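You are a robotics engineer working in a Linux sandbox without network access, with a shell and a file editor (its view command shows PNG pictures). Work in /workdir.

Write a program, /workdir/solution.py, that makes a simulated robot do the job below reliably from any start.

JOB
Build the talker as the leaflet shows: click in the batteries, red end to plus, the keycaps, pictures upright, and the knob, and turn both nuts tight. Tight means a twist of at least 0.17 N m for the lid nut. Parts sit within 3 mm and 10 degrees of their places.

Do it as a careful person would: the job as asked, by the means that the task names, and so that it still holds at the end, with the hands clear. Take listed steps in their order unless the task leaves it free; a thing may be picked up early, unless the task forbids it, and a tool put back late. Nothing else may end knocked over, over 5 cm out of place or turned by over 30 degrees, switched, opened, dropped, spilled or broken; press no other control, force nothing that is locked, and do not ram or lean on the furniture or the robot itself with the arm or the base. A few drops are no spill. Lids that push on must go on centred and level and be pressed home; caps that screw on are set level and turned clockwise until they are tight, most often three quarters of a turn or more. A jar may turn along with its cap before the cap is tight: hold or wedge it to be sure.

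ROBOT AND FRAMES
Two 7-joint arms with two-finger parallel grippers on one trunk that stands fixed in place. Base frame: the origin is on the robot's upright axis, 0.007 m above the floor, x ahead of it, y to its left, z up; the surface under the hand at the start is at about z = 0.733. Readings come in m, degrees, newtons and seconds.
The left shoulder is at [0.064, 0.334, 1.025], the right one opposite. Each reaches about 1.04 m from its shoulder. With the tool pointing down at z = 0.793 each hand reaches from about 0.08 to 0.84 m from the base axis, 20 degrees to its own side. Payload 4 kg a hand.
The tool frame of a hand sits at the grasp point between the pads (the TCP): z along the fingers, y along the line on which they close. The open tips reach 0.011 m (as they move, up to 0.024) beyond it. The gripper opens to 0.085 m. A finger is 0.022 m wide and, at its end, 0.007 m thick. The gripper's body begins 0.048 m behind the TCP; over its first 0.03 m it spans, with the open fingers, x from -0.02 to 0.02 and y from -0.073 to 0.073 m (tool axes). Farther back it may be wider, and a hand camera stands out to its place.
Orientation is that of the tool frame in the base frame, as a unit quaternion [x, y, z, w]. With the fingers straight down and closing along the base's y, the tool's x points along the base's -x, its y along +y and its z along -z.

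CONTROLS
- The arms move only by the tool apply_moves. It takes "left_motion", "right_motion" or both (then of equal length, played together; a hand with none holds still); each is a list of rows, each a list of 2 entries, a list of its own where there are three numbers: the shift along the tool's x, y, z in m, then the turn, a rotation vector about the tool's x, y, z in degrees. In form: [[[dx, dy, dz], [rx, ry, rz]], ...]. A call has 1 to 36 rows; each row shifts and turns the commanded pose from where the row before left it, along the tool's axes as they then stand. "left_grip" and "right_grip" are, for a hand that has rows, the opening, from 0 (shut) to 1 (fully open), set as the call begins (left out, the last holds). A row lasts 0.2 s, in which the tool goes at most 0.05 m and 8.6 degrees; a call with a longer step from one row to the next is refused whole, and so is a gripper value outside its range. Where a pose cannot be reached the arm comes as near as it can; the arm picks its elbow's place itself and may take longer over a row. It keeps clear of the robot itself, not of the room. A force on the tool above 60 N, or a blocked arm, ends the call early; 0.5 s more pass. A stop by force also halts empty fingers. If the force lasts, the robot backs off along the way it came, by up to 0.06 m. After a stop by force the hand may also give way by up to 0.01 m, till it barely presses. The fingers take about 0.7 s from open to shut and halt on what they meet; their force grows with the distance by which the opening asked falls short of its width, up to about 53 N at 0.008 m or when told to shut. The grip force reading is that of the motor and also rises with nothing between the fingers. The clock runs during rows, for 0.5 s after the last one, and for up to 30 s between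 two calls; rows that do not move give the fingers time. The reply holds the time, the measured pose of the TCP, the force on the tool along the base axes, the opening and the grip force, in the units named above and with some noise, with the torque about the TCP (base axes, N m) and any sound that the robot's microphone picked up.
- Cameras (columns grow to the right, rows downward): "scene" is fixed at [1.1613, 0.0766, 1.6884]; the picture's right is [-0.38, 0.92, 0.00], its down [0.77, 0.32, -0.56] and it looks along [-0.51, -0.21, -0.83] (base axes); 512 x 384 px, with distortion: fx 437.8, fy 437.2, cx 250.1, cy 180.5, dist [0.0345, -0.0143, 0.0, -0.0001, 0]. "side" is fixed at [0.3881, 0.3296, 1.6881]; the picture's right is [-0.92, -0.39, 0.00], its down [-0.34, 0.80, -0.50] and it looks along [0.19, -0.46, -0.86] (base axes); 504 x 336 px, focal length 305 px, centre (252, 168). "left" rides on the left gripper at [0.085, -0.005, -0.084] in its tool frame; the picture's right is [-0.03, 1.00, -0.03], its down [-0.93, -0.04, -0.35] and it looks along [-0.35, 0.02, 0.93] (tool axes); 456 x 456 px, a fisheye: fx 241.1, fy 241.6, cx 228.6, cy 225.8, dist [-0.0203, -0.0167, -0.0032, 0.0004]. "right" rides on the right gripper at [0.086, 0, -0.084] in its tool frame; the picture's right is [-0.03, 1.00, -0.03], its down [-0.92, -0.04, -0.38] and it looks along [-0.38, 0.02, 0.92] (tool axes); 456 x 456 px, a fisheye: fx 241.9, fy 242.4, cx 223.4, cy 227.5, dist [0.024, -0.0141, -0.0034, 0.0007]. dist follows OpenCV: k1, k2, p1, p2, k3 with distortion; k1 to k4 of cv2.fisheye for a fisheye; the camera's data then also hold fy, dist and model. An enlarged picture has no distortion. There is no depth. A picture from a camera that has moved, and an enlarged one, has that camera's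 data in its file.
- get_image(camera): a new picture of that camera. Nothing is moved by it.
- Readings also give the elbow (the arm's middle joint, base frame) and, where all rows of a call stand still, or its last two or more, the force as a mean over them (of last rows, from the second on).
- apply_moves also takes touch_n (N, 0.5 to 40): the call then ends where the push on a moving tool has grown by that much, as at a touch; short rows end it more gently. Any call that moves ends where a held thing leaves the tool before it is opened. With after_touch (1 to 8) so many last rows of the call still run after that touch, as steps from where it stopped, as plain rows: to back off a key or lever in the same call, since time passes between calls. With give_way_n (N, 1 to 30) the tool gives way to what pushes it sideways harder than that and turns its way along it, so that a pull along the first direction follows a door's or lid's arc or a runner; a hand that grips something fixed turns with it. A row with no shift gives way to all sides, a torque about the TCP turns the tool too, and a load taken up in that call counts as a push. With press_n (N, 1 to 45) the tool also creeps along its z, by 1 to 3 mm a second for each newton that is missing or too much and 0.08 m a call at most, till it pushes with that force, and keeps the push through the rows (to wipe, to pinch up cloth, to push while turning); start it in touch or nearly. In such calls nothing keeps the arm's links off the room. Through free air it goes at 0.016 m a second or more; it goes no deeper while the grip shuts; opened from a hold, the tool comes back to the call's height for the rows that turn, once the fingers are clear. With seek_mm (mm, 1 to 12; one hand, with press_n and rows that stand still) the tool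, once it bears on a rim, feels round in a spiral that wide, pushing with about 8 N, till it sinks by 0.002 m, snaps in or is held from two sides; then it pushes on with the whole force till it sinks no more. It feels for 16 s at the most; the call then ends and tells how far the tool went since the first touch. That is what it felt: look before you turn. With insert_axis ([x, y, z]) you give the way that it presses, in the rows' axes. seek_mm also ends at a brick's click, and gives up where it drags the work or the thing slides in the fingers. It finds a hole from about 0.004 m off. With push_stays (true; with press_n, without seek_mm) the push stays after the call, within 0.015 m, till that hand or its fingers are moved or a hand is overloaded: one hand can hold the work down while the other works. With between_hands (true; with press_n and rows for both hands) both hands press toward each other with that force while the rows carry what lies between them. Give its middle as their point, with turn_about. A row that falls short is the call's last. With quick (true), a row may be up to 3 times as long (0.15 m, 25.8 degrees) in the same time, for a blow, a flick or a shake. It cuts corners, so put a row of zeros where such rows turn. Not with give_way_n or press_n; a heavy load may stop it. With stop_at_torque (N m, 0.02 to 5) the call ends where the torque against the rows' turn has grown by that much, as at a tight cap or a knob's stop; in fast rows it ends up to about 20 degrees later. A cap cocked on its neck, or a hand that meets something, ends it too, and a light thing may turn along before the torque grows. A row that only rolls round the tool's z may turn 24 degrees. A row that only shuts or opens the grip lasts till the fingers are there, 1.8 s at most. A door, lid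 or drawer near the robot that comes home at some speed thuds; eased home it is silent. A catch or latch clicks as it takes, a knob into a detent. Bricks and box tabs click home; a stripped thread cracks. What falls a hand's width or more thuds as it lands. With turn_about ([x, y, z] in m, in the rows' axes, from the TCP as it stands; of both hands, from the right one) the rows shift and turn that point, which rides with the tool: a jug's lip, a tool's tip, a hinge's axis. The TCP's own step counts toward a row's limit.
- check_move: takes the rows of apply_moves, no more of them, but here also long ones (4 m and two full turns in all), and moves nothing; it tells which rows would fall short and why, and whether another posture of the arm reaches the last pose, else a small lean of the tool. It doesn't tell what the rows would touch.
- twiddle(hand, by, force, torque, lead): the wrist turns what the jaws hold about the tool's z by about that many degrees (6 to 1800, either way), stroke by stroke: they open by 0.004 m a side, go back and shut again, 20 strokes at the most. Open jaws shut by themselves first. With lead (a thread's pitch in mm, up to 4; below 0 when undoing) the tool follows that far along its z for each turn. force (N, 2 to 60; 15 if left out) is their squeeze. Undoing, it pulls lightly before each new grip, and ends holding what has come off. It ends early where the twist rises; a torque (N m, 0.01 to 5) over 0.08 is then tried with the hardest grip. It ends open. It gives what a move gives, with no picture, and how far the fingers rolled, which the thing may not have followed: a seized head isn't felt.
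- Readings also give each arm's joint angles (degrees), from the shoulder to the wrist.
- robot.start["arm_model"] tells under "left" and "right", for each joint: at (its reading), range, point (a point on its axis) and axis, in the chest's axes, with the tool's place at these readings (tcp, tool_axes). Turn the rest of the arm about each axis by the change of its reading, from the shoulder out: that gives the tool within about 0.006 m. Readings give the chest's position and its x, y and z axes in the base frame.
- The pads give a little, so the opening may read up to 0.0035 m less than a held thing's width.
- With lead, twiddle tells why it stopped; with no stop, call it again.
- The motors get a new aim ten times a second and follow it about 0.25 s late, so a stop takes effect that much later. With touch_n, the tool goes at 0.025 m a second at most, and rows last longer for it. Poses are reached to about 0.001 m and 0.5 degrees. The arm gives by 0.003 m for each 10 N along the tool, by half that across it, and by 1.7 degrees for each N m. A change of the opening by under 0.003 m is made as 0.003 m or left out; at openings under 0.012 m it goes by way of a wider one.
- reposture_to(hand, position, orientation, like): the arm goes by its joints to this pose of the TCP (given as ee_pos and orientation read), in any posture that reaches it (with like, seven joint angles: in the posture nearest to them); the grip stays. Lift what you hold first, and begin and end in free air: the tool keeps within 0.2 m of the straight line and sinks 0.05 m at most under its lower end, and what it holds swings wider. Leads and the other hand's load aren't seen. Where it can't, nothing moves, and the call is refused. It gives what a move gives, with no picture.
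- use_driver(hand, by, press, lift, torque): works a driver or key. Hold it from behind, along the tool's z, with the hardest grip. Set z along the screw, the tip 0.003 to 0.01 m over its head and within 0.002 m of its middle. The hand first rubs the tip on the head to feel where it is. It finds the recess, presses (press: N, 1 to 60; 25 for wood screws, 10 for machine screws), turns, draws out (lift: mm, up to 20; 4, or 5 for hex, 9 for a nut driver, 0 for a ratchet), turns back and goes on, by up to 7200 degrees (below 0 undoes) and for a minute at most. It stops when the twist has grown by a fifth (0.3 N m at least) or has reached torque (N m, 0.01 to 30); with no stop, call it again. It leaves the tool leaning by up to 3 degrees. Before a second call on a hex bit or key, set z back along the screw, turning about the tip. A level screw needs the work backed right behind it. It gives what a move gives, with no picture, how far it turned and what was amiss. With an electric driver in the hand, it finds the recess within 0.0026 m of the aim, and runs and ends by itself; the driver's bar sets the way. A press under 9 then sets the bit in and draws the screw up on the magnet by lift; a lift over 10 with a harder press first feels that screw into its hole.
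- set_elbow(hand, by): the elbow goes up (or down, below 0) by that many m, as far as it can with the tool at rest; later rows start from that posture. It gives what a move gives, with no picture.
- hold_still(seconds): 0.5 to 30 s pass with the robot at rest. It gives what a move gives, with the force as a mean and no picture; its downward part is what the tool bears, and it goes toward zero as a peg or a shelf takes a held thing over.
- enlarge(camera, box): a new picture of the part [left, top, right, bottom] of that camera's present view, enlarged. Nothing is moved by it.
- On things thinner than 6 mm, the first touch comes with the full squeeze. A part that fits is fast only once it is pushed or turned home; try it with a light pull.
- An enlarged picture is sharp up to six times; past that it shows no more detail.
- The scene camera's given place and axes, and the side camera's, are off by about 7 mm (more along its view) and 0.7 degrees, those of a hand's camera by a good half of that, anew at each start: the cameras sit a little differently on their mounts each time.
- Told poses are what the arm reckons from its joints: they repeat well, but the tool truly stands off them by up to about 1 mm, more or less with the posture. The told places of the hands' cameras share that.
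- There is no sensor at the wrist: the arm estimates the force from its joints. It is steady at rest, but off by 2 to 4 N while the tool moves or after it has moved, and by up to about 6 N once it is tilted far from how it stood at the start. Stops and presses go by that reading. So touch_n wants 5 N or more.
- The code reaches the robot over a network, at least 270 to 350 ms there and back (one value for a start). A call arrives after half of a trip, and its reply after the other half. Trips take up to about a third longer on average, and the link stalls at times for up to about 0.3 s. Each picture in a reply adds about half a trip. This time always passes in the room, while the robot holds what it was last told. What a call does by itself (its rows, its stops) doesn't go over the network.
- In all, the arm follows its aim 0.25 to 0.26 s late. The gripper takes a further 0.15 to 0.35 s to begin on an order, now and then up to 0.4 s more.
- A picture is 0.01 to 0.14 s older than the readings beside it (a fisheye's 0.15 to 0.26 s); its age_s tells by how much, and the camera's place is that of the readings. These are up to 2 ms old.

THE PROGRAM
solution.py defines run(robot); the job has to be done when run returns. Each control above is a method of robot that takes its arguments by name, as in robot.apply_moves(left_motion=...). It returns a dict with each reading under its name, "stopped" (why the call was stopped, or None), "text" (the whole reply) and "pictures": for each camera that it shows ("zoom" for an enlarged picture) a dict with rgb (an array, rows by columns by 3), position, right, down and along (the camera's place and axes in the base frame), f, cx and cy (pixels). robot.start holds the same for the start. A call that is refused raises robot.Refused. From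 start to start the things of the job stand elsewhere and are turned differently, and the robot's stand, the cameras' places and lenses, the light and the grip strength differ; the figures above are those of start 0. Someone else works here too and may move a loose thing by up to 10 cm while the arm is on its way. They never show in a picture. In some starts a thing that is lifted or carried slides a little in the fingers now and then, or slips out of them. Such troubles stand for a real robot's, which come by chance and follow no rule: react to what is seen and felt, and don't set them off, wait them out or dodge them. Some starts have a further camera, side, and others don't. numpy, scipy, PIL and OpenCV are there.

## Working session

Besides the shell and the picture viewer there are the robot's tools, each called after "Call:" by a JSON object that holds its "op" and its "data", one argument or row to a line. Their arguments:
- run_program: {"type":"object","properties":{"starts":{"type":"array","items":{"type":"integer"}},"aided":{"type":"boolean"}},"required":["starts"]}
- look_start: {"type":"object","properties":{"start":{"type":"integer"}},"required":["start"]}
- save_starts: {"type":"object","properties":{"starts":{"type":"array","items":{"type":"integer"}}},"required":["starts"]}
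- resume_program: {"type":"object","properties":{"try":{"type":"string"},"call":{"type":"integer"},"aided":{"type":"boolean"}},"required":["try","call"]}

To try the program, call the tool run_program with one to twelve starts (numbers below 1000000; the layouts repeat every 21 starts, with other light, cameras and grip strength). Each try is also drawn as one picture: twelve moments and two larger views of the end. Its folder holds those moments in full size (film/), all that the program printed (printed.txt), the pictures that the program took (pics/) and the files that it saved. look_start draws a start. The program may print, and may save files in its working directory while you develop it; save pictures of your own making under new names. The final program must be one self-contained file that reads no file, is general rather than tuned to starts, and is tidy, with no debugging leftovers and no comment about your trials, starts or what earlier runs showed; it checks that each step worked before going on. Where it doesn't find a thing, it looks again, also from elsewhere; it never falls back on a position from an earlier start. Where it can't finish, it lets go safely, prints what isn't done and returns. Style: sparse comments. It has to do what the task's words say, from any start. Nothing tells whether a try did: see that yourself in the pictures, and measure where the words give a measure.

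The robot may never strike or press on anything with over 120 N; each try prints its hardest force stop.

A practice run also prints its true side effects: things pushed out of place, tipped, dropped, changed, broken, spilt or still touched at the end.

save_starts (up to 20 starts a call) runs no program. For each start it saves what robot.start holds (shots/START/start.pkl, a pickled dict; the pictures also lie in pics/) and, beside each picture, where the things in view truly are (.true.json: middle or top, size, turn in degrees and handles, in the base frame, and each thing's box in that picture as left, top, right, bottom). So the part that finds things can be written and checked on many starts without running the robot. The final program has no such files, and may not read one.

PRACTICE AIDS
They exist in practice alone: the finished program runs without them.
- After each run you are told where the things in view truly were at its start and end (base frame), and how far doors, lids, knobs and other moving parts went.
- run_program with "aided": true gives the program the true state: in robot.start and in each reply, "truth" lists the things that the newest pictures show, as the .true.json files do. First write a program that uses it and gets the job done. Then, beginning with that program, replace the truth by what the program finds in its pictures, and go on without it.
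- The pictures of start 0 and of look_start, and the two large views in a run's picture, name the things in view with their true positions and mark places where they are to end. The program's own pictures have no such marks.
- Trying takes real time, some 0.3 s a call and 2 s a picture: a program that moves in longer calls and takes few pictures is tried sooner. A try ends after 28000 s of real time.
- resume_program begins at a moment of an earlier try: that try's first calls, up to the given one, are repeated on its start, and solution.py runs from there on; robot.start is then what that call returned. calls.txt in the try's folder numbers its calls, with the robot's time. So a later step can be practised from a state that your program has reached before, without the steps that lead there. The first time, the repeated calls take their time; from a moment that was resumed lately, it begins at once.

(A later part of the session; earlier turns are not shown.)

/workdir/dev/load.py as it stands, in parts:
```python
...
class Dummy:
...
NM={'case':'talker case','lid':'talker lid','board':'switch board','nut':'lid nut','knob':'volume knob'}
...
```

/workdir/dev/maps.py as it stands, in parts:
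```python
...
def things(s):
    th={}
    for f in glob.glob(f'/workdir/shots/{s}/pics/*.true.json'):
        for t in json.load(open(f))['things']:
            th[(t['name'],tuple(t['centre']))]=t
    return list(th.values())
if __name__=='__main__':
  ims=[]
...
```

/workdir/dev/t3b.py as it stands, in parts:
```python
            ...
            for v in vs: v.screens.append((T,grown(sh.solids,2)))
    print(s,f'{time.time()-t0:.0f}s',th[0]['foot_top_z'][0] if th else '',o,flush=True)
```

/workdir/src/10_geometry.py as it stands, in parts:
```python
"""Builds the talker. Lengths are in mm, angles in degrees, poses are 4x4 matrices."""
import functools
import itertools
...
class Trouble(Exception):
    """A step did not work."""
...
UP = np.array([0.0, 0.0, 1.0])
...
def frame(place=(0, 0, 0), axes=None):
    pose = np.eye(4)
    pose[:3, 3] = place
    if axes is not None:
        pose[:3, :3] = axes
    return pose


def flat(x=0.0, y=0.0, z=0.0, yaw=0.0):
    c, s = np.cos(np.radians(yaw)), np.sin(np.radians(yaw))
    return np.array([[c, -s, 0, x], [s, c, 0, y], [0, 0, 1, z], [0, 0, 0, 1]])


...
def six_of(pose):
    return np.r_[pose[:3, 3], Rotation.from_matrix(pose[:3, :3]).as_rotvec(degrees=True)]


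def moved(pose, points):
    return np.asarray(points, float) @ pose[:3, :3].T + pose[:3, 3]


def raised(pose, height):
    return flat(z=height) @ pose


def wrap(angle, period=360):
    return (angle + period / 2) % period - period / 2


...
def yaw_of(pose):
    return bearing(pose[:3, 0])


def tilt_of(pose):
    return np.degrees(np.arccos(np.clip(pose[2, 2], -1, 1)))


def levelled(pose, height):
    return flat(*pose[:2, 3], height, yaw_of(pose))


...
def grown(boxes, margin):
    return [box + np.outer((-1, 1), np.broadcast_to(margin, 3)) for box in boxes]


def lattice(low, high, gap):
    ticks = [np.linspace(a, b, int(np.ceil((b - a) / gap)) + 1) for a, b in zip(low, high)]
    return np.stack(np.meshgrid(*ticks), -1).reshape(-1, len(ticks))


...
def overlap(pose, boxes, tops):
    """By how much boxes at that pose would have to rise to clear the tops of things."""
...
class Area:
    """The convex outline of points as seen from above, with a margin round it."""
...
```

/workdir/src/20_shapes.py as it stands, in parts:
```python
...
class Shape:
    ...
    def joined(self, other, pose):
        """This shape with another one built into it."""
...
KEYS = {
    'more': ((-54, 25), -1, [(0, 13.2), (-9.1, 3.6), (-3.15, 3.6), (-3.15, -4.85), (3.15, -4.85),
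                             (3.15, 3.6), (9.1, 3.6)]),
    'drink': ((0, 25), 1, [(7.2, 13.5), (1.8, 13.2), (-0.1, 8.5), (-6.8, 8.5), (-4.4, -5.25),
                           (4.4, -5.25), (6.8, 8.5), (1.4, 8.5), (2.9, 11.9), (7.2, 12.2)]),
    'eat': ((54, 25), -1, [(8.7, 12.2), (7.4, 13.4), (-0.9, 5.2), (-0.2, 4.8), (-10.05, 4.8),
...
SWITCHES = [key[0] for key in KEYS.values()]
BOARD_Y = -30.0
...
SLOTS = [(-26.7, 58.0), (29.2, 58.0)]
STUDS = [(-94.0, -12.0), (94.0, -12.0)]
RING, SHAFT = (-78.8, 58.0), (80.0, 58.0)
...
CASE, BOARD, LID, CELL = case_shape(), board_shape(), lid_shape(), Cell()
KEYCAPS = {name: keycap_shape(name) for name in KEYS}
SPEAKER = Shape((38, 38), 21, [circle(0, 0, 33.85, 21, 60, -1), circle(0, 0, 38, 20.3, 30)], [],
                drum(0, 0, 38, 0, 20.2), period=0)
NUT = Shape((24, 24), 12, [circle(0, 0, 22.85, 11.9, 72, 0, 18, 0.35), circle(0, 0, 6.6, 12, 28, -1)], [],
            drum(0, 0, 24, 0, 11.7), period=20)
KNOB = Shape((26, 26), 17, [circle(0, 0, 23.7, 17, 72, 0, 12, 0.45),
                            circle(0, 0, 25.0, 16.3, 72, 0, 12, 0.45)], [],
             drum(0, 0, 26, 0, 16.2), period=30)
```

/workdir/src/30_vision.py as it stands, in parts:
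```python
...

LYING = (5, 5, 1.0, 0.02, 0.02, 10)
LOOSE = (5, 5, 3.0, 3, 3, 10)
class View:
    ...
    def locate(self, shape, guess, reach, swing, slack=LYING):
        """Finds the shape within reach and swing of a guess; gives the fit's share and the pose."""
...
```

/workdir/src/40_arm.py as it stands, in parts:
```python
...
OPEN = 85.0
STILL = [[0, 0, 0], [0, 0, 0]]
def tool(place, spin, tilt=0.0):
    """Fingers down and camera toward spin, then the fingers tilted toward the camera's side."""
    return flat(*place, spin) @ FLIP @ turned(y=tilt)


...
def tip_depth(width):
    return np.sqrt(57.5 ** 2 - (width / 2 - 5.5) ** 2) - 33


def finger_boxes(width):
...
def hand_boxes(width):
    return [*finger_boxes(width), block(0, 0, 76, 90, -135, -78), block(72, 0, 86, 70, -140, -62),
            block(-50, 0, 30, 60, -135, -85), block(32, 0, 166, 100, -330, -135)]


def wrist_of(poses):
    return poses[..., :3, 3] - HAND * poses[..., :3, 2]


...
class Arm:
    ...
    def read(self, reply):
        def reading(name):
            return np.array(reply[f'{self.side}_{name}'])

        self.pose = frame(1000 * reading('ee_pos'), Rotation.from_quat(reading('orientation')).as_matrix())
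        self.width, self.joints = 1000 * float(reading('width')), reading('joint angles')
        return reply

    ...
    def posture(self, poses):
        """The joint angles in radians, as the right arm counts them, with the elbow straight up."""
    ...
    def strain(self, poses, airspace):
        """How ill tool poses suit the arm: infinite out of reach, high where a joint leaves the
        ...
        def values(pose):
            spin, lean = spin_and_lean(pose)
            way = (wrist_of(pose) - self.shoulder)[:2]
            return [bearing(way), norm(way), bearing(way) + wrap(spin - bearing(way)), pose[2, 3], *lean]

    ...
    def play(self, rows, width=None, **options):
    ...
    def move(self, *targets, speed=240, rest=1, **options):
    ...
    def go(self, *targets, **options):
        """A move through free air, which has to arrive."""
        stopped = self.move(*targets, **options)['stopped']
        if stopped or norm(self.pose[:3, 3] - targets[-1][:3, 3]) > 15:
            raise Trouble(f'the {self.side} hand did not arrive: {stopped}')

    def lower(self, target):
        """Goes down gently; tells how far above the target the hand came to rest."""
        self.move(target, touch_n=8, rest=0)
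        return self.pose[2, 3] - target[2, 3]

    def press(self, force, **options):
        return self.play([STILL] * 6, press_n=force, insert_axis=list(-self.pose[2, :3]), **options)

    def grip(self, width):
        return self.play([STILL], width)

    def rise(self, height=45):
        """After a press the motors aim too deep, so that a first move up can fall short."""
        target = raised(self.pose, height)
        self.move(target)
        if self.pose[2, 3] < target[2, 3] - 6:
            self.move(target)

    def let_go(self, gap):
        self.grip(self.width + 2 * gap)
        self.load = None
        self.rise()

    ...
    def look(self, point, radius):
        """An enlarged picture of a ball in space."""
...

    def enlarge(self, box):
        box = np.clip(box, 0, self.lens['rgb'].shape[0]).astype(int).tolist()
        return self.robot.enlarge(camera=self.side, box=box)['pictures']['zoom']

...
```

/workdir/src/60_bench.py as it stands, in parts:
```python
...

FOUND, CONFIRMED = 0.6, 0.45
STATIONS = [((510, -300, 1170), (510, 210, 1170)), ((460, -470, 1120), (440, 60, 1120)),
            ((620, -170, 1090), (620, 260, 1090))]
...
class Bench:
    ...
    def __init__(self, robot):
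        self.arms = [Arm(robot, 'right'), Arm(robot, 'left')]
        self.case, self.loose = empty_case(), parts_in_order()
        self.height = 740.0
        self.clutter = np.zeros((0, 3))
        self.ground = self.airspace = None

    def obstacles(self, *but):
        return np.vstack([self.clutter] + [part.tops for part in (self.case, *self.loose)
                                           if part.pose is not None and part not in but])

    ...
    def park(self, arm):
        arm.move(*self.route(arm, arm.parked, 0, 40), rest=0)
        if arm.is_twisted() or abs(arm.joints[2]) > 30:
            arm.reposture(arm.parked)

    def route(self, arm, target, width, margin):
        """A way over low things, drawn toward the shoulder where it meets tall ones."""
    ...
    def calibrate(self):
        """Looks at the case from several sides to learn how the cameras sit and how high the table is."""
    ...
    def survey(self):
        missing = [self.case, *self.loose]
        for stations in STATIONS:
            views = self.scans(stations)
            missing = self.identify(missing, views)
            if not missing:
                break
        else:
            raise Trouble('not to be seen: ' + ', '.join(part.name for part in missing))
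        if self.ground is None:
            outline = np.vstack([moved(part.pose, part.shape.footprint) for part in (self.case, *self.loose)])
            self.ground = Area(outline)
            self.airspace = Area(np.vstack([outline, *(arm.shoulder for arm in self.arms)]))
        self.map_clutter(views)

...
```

```bash
cd /workdir && cat > src/50_parts.py <<'E'
# ---------------------------------------------------------------- the parts and how to hold them

TILTS = (0, 8, -8, 15, -15, 22, -22, 29, -29, 36, 43, 50)
SEAT_GAP, PICK_GAP = 2.5, 6.0
STROKE = 50  # the fingers can turn a nut this far without meeting a keycap
BOARD_SEAT, LID_SEAT = flat(0, BOARD_Y, 11.7), flat(z=12.4)

Grasp = namedtuple('Grasp', 'pose width spin tilt')


def grasps(tip, width, spins, spots=((0, 0),)):
    """Tool poses in the part's frame, with the fingers' lowest corners at the height tip."""
    found = []
    for spot, spin, tilt in itertools.product(spots, spins, TILTS):
        heel = 11 * np.sin(np.radians(tilt))
        pose = flat(*spot, tip, spin) @ tool((heel, 0, abs(heel)), 0, tilt) @ flat(z=-tip_depth(width))
        found.append(Grasp(pose, width, spin, tilt))
    return found


class Part:
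    """Its seat is a pose in the case; higher than entry above that it touches nothing."""

    def __init__(self, name, shape, grasps, seat=None, entry=0, steepest=0, clicks=False):
        self.name, self.shape, self.grasps = name, shape, grasps
        self.seat, self.entry, self.steepest, self.clicks = seat, entry, steepest, clicks
        self.pose = self.seatable = None

    @property
    def tops(self):
        return moved(self.pose, self.shape.tops)

    def goes_in_with(self, grasp, tops):
        return (abs(grasp.tilt) <= self.steepest and (self.shape is not NUT or grasp.spin % 180 == 0)
                and overlap(self.seat @ grasp.pose, hand_boxes(grasp.width + 2 * SEAT_GAP), tops) < 0)


def empty_case():
    return Part('case', CASE, grasps(7.5, 3.7, (0, 180), list(itertools.product((-50, 0, 50), (-88, 88))))
                + grasps(7.5, 3.7, (90, 270), list(itertools.product((-106, 106), (-55, 22)))))


def parts_in_order():
    sides, around = range(0, 360, 90), range(0, 360, 30)
    cell = grasps(-4.6, 14.1, (0, 180)) + grasps(-5.4, 49.7, (90, 270))
    handle = grasps(28.5, 14, (0, 180), [(0, 28)]) + grasps(24, 76, (90, 270), [(0, 28)])
    parts = [
        *(Part('battery', CELL, cell, flat(*slot, 17.45), entry=14, steepest=15, clicks=True) for slot in SLOTS),
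        Part('speaker', SPEAKER, grasps(10, 38, around), flat(*RING, 5.9), entry=10, steepest=36),
        Part('board', BOARD, grasps(4, 15.6, sides, SWITCHES[1::3]), BOARD_SEAT, entry=11, steepest=29),
        *(Part(f'{name} keycap', KEYCAPS[name], grasps(3.5, 36, sides), BOARD_SEAT @ flat(*switch, 12.3),
               entry=9, steepest=15, clicks=True) for name, switch in zip(KEYS, SWITCHES)),
        Part('lid', LID, handle, LID_SEAT, entry=24, steepest=43),
        *(Part('nut', NUT, grasps(3, 24, around), flat(*stud, 34, STROKE / 2), entry=10) for stud in STUDS),
        Part('knob', KNOB, grasps(4.5, 25.5, around), flat(*SHAFT, 33), entry=13, steepest=22, clicks=True)]
    tops = CASE.tops
    for part in parts:
        part.seatable = np.array([part.goes_in_with(grasp, tops) for grasp in part.grasps])
        tops = np.vstack([tops, moved(part.seat, part.shape.tops)])
    return parts
E
cat > src/70_plan.py <<'E'
# ---------------------------------------------------------------- choosing hands, grasps and places
# Holds are tables of costs, with a row for each arm and a column for each grasp of a part.

EASY, DETOUR, AWKWARD = 90, 150, 200


def kept(part, holds):
    """The cheapest of the holds that each hold can turn into without letting go."""
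    if not part.shape.round:
        return holds
    by_spin = holds.reshape(*holds.shape[:-1], -1, len(TILTS))
    return np.tile(by_spin.min(-2), by_spin.shape[-2])


def least(holds):
    return holds.min((-2, -1))


class Planner(Bench):
    def efforts(self, part, poses):
        hands = raised(poses[..., None, :, :] @ np.array([grasp.pose for grasp in part.grasps]), 35)
        strains = [arm.strain(hands.reshape(-1, 4, 4), self.airspace).reshape(hands.shape[:-2])
                   + 3 * (240 - norm(hands[..., :2, 3] - other.parked[:2, 3], axis=-1)).clip(0)
                   for arm, other in itertools.permutations(self.arms)]
        return np.stack(strains, -2) + [abs(grasp.tilt) + 40 * (grasp.width > 45) for grasp in part.grasps]

    def holds(self, part, pose, *ignored, allowed=True):
        costs = np.where(allowed, self.efforts(part, pose), np.inf)
        tops = self.obstacles(part, *ignored)
        tops = tops[norm(tops[:, :2] - pose[:2, 3], axis=1) < part.shape.radius + 180]
        for index in np.flatnonzero(costs.min(0) < np.inf):
            grasp = part.grasps[index]
            boxes = hand_boxes(grasp.width + 2 * PICK_GAP) + finger_boxes(grasp.width)
            depth = overlap(pose @ grasp.pose, grown(boxes, (2, 2, 0)), np.vstack([tops, part.tops[:0]]))
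            if part is self.case:
                depth = max(depth, overlap(grasp.pose, hand_boxes(grasp.width + 2 * PICK_GAP), part.shape.tops))
            if depth > 0:
                costs[:, index] += AWKWARD + 10 * depth
        return costs

    def seat_holds(self, part, case_pose):
        return self.holds(part, case_pose @ part.seat, self.case, allowed=part.seatable)

    def choose(self, part, starts, ends):
        """The arm that is to move the part, and its grasps at the start and at the end."""
        side, first = np.unravel_index((starts + kept(part, ends)).argmin(), starts.shape)
        arm, grasp = self.arms[side], part.grasps[first]
        last = (kept(part, self.only(arm, part, grasp)) + ends)[side].argmin()
        return arm, grasp, part.grasps[last]

    def only(self, arm, part, grasp):
        return np.where(np.outer([other is arm for other in self.arms],
                                 [other is grasp for other in part.grasps]), 0, np.inf)

    def free_places(self, part, lane):
        shape = part.shape
        crowd = KDTree(self.obstacles(part)[:, :2])
        cover = lattice(*shape.bounds * (1, 1, 0), 20) * (0.8 if shape.round else 1)
        spots = lattice((380, -800, 0), (900, 800, 0), 20)
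        spots = spots[self.ground.depth(spots) > shape.size[1] / 2 - 40]
        for turn in [0] if shape.round else range(0, 360, 30):
            pose = flat(0, 0, self.height + shape.rest, yaw_of(self.case.pose) + turn)
            points = spots[:, None] + moved(pose, cover)
            room = crowd.query(points[..., :2], distance_upper_bound=40)[0].min(1)
            if lane:
                room = np.minimum(room, 8 - lane.depth(points).max(1))
            free = (room > (15 if shape.big else 26)) & (self.ground.depth(points).min(1) > -40)
            yield from (frame(spot) @ pose for spot in spots[free])

    def stopover(self, part, picks, case_pose, lane=None):
        """Where to set a part down so that it is then easy to take to its seat, and the holds there."""
        picks, seats = kept(part, picks), kept(part, self.seat_holds(part, case_pose))

        def cost(holds, places):
            way = sum(norm(places[..., :2, 3] - end[:2, 3], axis=-1) for end in (part.pose, case_pose))
            onward = np.minimum(least(holds + seats), 2 * (AWKWARD + least(holds)))
            return least(picks + holds) + onward + way / 10

        places = np.array(list(self.free_places(part, lane)))
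        hopes = [hope for first in range(0, len(places), 400) for batch in [places[first:first + 400]]
                 for hope in cost(self.efforts(part, batch), batch)]
        best, lowest = None, np.inf
        for index in np.argsort(hopes)[:80]:
            if hopes[index] + 20 < lowest:
                holds = self.holds(part, places[index])
                if cost(holds, places[index]) < lowest:
                    best, lowest = (places[index], holds), cost(holds, places[index])
        if best is None:
            raise Trouble(f'there is no room to set the {part.name} down')
        return best

    def lanes(self):
        """Places that the case can slide to, each with its lane and the parts that lie in that."""
        start = self.case.pose
        for x, y, turn in itertools.product(range(-220, 61, 20), range(-210, 211, 30), range(-24, 25, 12)):
            place = flat(start[0, 3] + x, start[1, 3] + y, self.height, self.first_yaw + turn)
            if self.ground.depth(moved(place, CASE.footprint)).min() > -40:
                lane = Area(np.vstack([moved(start, 0.98 * CASE.footprint), moved(place, 1.1 * CASE.footprint)]))
                if (lane.depth(self.clutter) < 0).all():
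                    yield place, lane, [part for part in self.loose if lane.depth(part.tops).max() > 0]

    def best_lane(self, part):
        """The slide that brings the part's seat within reach and leaves the least work for later."""
        lanes = list(self.lanes())
        places = np.array([place for place, _, _ in lanes]).reshape(-1, 4, 4)
        costs = np.array([norm(six_of(inv(self.case.pose) @ place) * (1, 1, 0, 0, 0, 4)) / 150
                          + sum(5 if other.shape.big else 1.5 for other in blockers)
                          for place, _, blockers in lanes])
        for other in self.loose:
            picks = self.holds(other, other.pose)
            seats = np.where(other.seatable, self.efforts(other, places @ other.seat), np.inf)
            indirect = least(kept(other, picks) + seats) >= least(picks) + least(seats) + DETOUR
            costs += np.where(least(seats) < EASY, indirect + least(seats) / 400, np.inf if other is part else 1.7)
        grips = self.holds(self.case, self.case.pose)
        for index in np.argsort(costs)[:np.count_nonzero(costs < np.inf)]:
            place, _, blockers = lanes[index]
            if least(grips + self.holds(self.case, place, *blockers)) < least(grips) + DETOUR:
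                return lanes[index]
        raise Trouble(f'the place of the {part.name} cannot be brought within reach')
E
sed -i 's/np.vstack(\[tops, part.tops\[:0\]\])/tops/' src/70_plan.py
cat > src/80_job.py <<'E'
# ---------------------------------------------------------------- the job

HOVER = 45
CLICK_FORCE = 42
TIGHT = 0.45  # N m; well above the twist asked for, as the reading is rough

Load = namedtuple('Load', 'part grasp')


class Builder(Planner):
    def take(self, arm, part, grasp):
        self.travel(arm, raised(part.pose @ grasp.pose, HOVER), grasp.width + 2 * PICK_GAP)
        self.sight(arm, part)
        hand = part.pose @ grasp.pose
        if arm.lower(raised(hand, HOVER - 8), hand) > 3:
            raise Trouble(f'the fingers met something above the {part.name}')
        arm.grip(0)
        if not 0.5 * grasp.width < arm.width > grasp.width - 4 or arm.width > grasp.width + 3:
            raise Trouble(f'the fingers missed the {part.name}')
        arm.load, arm.held = Load(part, grasp), inv(arm.pose) @ part.pose

    def lift(self, arm, part, grasp):
        self.take(arm, part, grasp)
        arm.go(raised(arm.pose, 20), rest=0)

    def aim(self, arm, goal):
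        """The tool pose that brings the held part to the goal."""
        shape, pose = arm.load.part.shape, arm.pose @ arm.held
        if shape.round:
            goal = flat(*goal[:3, 3], yaw_of(pose))
        if tilt_of(pose) < (1 if shape.big else 5):
            pose = levelled(pose, pose[2, 3])
        return goal @ inv(pose) @ arm.pose

    def set_down(self, arm, place, grasp, margin=None):
        part = arm.load.part
        self.travel(arm, raised(place @ grasp.pose, 25), margin=margin)
        with contextlib.suppress(Trouble):
            arm.find_load()
        hand = self.aim(arm, place)
        if arm.lower(raised(hand, 18), raised(hand, -0.5)) > 7:
            self.clutter = np.vstack([self.clutter, moved(place, part.shape.tops)])
            raise Trouble(f'something lies where the {part.name} was to be set down')
        part.pose = place
        arm.let_go(PICK_GAP)

    def shift(self, part, case_pose, lane=None):
        picks = self.holds(part, part.pose)
        place, holds = self.stopover(part, picks, case_pose, lane)
        arm, first, last = self.choose(part, picks, holds)
        self.lift(arm, part, first)
        self.set_down(arm, place, last)

    def slide_case(self, part):
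        case = self.case
        place, lane, blockers = self.best_lane(part)
        for other in blockers:
            self.shift(other, place, lane)
        arm, grasp, _ = self.choose(case, self.holds(case, case.pose), self.holds(case, place))
        self.take(arm, case, grasp)
        arm.load = None
        arm.move(place @ arm.held, speed=50, touch_n=15)
        case.pose = levelled(arm.pose @ arm.held, self.height)
        arm.let_go(PICK_GAP)
        self.sight(arm, case)

    def seat(self, arm, grasp):
        part = arm.load.part
        for _ in range(3):
            self.travel(arm, raised(self.case.pose @ part.seat @ grasp.pose, part.entry + 22))
            arm.find_load()
            hand = self.aim(arm, levelled(self.sight(arm, self.case) @ part.seat, self.height + part.seat[2, 3]))
            arm.go(raised(hand, part.entry + 18), raised(hand, part.entry), speed=60)
            arm.clicked = False
            arm.lower(raised(hand, -2))
            if part.shape is not CELL and arm.pose[2, 3] > hand[2, 3] + 4:
                arm.press(10, seek_mm=3)
            if arm.pose[2, 3] < hand[2, 3] + (8 if part.shape is CELL else 4):
                if part.clicks:
                    arm.press(CLICK_FORCE)
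                return
            arm.rise(25)
        raise Trouble(f'the {part.name} does not go into its place')

    def push_home(self, arm, part):
        top = moved(self.case.pose @ part.seat, (0, 0, part.shape.bounds[1, 2] + 5))
        hand = frame(top, arm.pose[:3, :3]) @ flat(z=-tip_depth(0))
        arm.grip(0)
        arm.go(raised(hand, 10), hand, speed=60)
        arm.press(CLICK_FORCE)
        arm.rise()

    def tighten(self, arm, part):
        """Runs the nut down; for the last bit a push holds the talker still on the table."""
        start = raised(arm.pose, self.height + 35 + tip_depth(24) - arm.pose[2, 3])
        arm.load = None
        for _ in range(45):
            if arm.twiddle(STROKE):
                arm.go(start, width=32, rest=0)
                arm.grip(0)
                if arm.width < 18:
                    break
                reply = arm.play([STILL] * 3 + [[[0, 0, 0], [0, 0, 2.5]]] * 16, press_n=15, stop_at_torque=TIGHT)
                arm.let_go(4)
                if reply['stopped']:
                    return
                arm.go(raised(start, 20))
            arm.go(start, width=32, rest=0)
        raise Trouble('a nut does not get tight')

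    def inspect(self, arm, part):
        """Checks that the part sits in its place, and from then on counts it as a piece of the case."""
        arm.grip(OPEN)
        case = self.sight(arm, self.case)
        pose = inv(case) @ arm.find(part, case @ part.seat, LOOSE if part.shape.big else SEATED)
        off = six_of(inv(part.seat) @ pose)
        if norm(off[:3]) > 2.5 or norm(off[3:5 if part.shape.round else 6]) > (1.5 if part.shape.big else 7):
            raise Trouble(f'the {part.name} does not sit right')
        self.loose.remove(part)
        pose = levelled(pose, part.seat[2, 3]) if part.shape.big else part.seat
        self.case.shape = self.case.shape.joined(part.shape, pose)
        if part.shape is BOARD:
            for other in self.loose[:len(KEYS)]:
                other.seat = pose @ inv(BOARD_SEAT) @ other.seat
        if part.shape is LID:
            self.case.grasps = [grasp._replace(pose=pose @ grasp.pose) for grasp in part.grasps]

    def advance(self, part):
        """Does the next thing that it takes to get the part into its place."""
        picks, seats = self.holds(part, part.pose), self.seat_holds(part, self.case.pose)
        if least(seats) > DETOUR:
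            self.slide_case(part)
        elif least(picks + kept(part, seats)) >= least(picks) + least(seats) + DETOUR:
            self.shift(part, self.case.pose)
        else:
            arm, first, last = self.choose(part, picks, seats)
            self.lift(arm, part, first)
            self.seat(arm, last)
            if part.shape is NUT:
                self.tighten(arm, part)
            else:
                arm.let_go(SEAT_GAP)
            if part.clicks and not arm.clicked:
                self.push_home(arm, part)
            self.inspect(arm, part)

    def share_out(self):
        """Of two like parts, gives each seat the one that is easier to bring there."""
        twins = self.loose[:2]
        if len(twins) == 2 and twins[0].shape is twins[1].shape:
            picks = [self.holds(part, part.pose) for part in twins]
            seats = [kept(part, self.seat_holds(part, self.case.pose)) for part in twins]
            costs = least(np.array(picks)[:, None] + seats).clip(0, 2 * AWKWARD)
            if costs[::-1].trace() < costs.trace():
                twins[0].pose, twins[1].pose = twins[1].pose, twins[0].pose

    def clear_hands(self):
        for arm in self.arms:
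            if arm.load:
                arm.grip(0)
            if arm.load and arm.width > 5:
                part, grasp = arm.load
                arm.rise(25)
                picks = self.only(arm, part, grasp)
                place, holds = self.stopover(part, picks, self.case.pose)
                self.set_down(arm, place, self.choose(part, picks, holds)[2], margin=30)
            elif arm.pose[2, 3] < self.height + 130:
                arm.let_go(SEAT_GAP)
            arm.load = None

    def build(self, refused):
        self.calibrate()
        self.survey()
        while self.loose:
            part, unsure = self.loose[0], False
            for _ in range(12):
                try:
                    if unsure:
                        self.clear_hands()
                        self.survey()
                        unsure = False
                    self.share_out()
                    self.advance(part)
                except (Trouble, refused) as trouble:
                    print(f'Trying again: {trouble}')
                    unsure = True
                if part not in self.loose:
                    break
            else:
                raise Trouble(f'the {part.name} could not be fitted')


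def run(robot):
    builder = Builder(robot)
    try:
        builder.build(robot.Refused)
        print('The talker is built.')
    except (Trouble, robot.Refused) as trouble:
        print(f'Giving up: {trouble}. Not fitted:', ', '.join(part.name for part in builder.loose))
        with contextlib.suppress(Trouble, robot.Refused):
            builder.clear_hands()
    for arm in builder.arms:
        builder.park(arm)
E
python3 - <<'E'
p='/workdir/src/40_arm.py';s=open(p).read()
s=s.replace('''    def lower(self, target):
        """Goes down gently; tells how far above the target the hand came to rest."""
        self.move(target, touch_n=8, rest=0)
        return self.pose[2, 3] - target[2, 3]
''','''    def lower(self, *targets):
        """Goes down gently; tells how far above the last target the hand came to rest."""
        self.move(*targets, touch_n=8, rest=0)
        return self.pose[2, 3] - targets[-1][2, 3]
''')
s=s.replace('''    def rise(self''','''    def twiddle(self, angle):
        """One stroke on a nut, which ends with open fingers; tells whether it was stopped."""
        reply = self.read(self.robot.twiddle(hand=self.side, by=angle, lead=1.0, torque=0.08))
        self.aim = self.pose
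        return bool(reply['stopped'])

    def rise(self''')
s=s.replace('''    def enlarge(self''','''    def find(self, part, guess, slack):
        view = self.look(moved(guess, part.shape.face * UP), part.shape.radius + 16)
        share, pose = view.locate(part.shape, guess, 10, 10, slack)
        if share < CONFIRMED:
            raise Trouble(f'the {part.name} is not where it was expected')
        return pose

    def find_load(self):
        self.held = inv(self.pose) @ self.find(self.load.part, self.pose @ self.held, LOOSE)

    def enlarge(self''')
open(p,'w').write(s)
p='/workdir/src/30_vision.py';s=open(p).read()
s=s.replace("LYING = (","FOUND, CONFIRMED = 0.6, 0.45  # shares of a shape's edges that have to fit\nSEATED = (5, 5, 0.02, 0.02, 0.02, 10)\nLYING = (")
open(p,'w').write(s)
p='/workdir/src/60_bench.py';s=open(p).read()
s=s.replace("FOUND, CONFIRMED = 0.6, 0.45\n","")
s=s.replace("self.ground = self.airspace = None","self.ground = self.airspace = self.first_yaw = None")
s=s.replace("            self.ground = Area(outline)\n","            self.ground, self.first_yaw = Area(outline), yaw_of(self.case.pose)\n")
open(p,'w').write(s)
p='/workdir/src/10_geometry.py';s=open(p).read()
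s=s.replace("import functools","import contextlib\nimport functools")
open(p,'w').write(s)
E
cat > dev/p1.py <<'E'
# offline dry run of the planner on the true layouts
from load import *
from maps import things
import sys
class Dry(Builder):
    def note(s,t): s.out.append(t)
    def travel(s,arm,target,width=None,margin=None):
        for o in s.arms:
            if o is not arm: o.pose=o.parked
        r=s.route(arm,target,width or 0,12 if arm.load else 30)
        st=arm.strain(np.array(r),s.airspace);j=np.degrees(arm.posture(np.array(r)))
        span=norm(wrist_of(np.array(r))-arm.shoulder,axis=1).max()
        if j[5].min()<10 or span>726 or j[5].max()>115: s.note(f'!route(bend {j[5].min():.0f}..{j[5].max():.0f},span {span:.0f})')
        arm.pose=target
        if width: arm.width=min(width,85)
    def take(s,arm,part,grasp):
        s.travel(arm,raised(part.pose@grasp.pose,HOVER),grasp.width+12);arm.load,arm.held=Load(part,grasp),inv(grasp.pose);arm.width=grasp.width
    def lift(s,arm,part,grasp): s.take(arm,part,grasp);arm.pose=raised(part.pose@grasp.pose,20)
    def choose(s,part,a,b):
        arm,g,h=super().choose(part,a,b);k=s.arms.index(arm);ix=lambda g:[x is g for x in part.grasps].index(True)
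        s.note(f"{part.name[:4].strip()}:{arm.side[0].upper()}{g.tilt}{'w' if g.width>45 else ''}"+(f"({a[k,ix(g)]:.0f},{b[k,ix(h)]:.0f})" if max(a[k,ix(g)],b[k,ix(h)])>100 else ''))
        return arm,g,h
    def set_down(s,arm,place,grasp,margin=None):
        s.travel(arm,raised(place@grasp.pose,25));arm.load.part.pose=place;arm.load=None;s.out[-1]+=f'>[{place[0,3]:.0f},{place[1,3]:.0f}]';s.n+=1
    def slide_case(s,part):
        case=s.case;place,lane,blockers=s.best_lane(part)
        for o in blockers: s.shift(o,place,lane)
        arm,g,_=s.choose(case,s.holds(case,case.pose),s.holds(case,place));s.take(arm,case,g);arm.load=None
        s.note(f'SLIDE{(place-case.pose)[:2,3].round()}/{wrap(yaw_of(place)-yaw_of(case.pose)):.0f}');case.pose=place;arm.pose=raised(place@g.pose,45)
    def seat(s,arm,grasp):
        p=arm.load.part;s.travel(arm,raised(s.case.pose@p.seat@grasp.pose,p.entry+22));arm.load=None;arm.clicked=True
    def tighten(s,*a): pass
    def sight(s,arm,part): return part.pose
Arm.let_go=Arm.grip=lambda *a:None
Arm.find=lambda s,part,guess,slack:guess
def setup(s):
    B=Dry(Dummy());B.out=[];B.n=0
    ds=glob.glob(f'../runs/*_start{s}/state.pkl')
    th=things(s) or [t for v in pickle.load(open(ds[-1],'rb'))['truth'].values() for t in v]
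    B.height=th[0]['foot_top_z'][0]*1e3
    for p in [B.case,*B.loose]:
        c=[t for t in th if t['name']==NM.get(p.name,p.name)]
        if not c: B.loose.remove(p);continue
        th.remove(c[0]);p.pose=flat(c[0]['centre'][0]*1e3,c[0]['centre'][1]*1e3,B.height+p.shape.rest,c[0]['yaw'])
    o=np.vstack([moved(p.pose,p.shape.footprint) for p in [B.case,*B.loose]])
    B.ground=Area(o);B.airspace=Area(np.vstack([o,*(a.shoulder for a in B.arms)]));B.first_yaw=yaw_of(B.case.pose)
    B.clutter=np.vstack([B.clutter]+[moved(flat(t['centre'][0]*1e3,t['centre'][1]*1e3,B.height+12,t['yaw']),lattice((-41,-41,0),(41,41,0),6)) for t in th])
    for a in B.arms: a.pose=a.parked
    return B
if __name__=='__main__':
  for s in map(int,sys.argv[1:]):
    B=setup(s);t=time.time()
    try:
        for i in range(40):
            if not B.loose: break
            B.share_out();B.advance(B.loose[0])
    except Trouble as e: B.note('TROUBLE '+str(e))
    print(s,f'{time.time()-t:.0f}s shifts {B.n}:',' '.join(B.out),flush=True)
E
cd dev; python3 p1.py 0 1 2
```

```text
0 2s shifts 0: batt:R-8 batt:R0 spea:R15 boar:R15 more:R0 drin:R0 eat:R8 yes:R0 no k:R0 help:L-15(15,132) lid:R36 nut:R0 nut:R0 knob:R0
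1 5s shifts 5: batt:R36w>[620,120] batt:R8 batt:R-15(280,32)>[600,-160] batt:R0 spea:R15 boar:R0 more:R29>[700,-140] more:R15 drin:R0 eat:R0 yes:R0>[520,-100] yes:L0 no k:L0 help:R29>[720,-140] help:R0 lid:L15w case:R8 SLIDE[-20.  30.]/12 nut:L0 nut:R0 knob:L0
2 7s shifts 3: yes:L0>[540,-80] case:R0 SLIDE[-60.   0.]/0 batt:R8 batt:R0 spea:R22 boar:R8 more:R8 drin:R0 eat:R0 yes:R0 no k:L15 help:R0>[540,-140] help:R0 lid:L15w>[660,80] lid:R8 nut:R0 nut:R0 knob:R22
```

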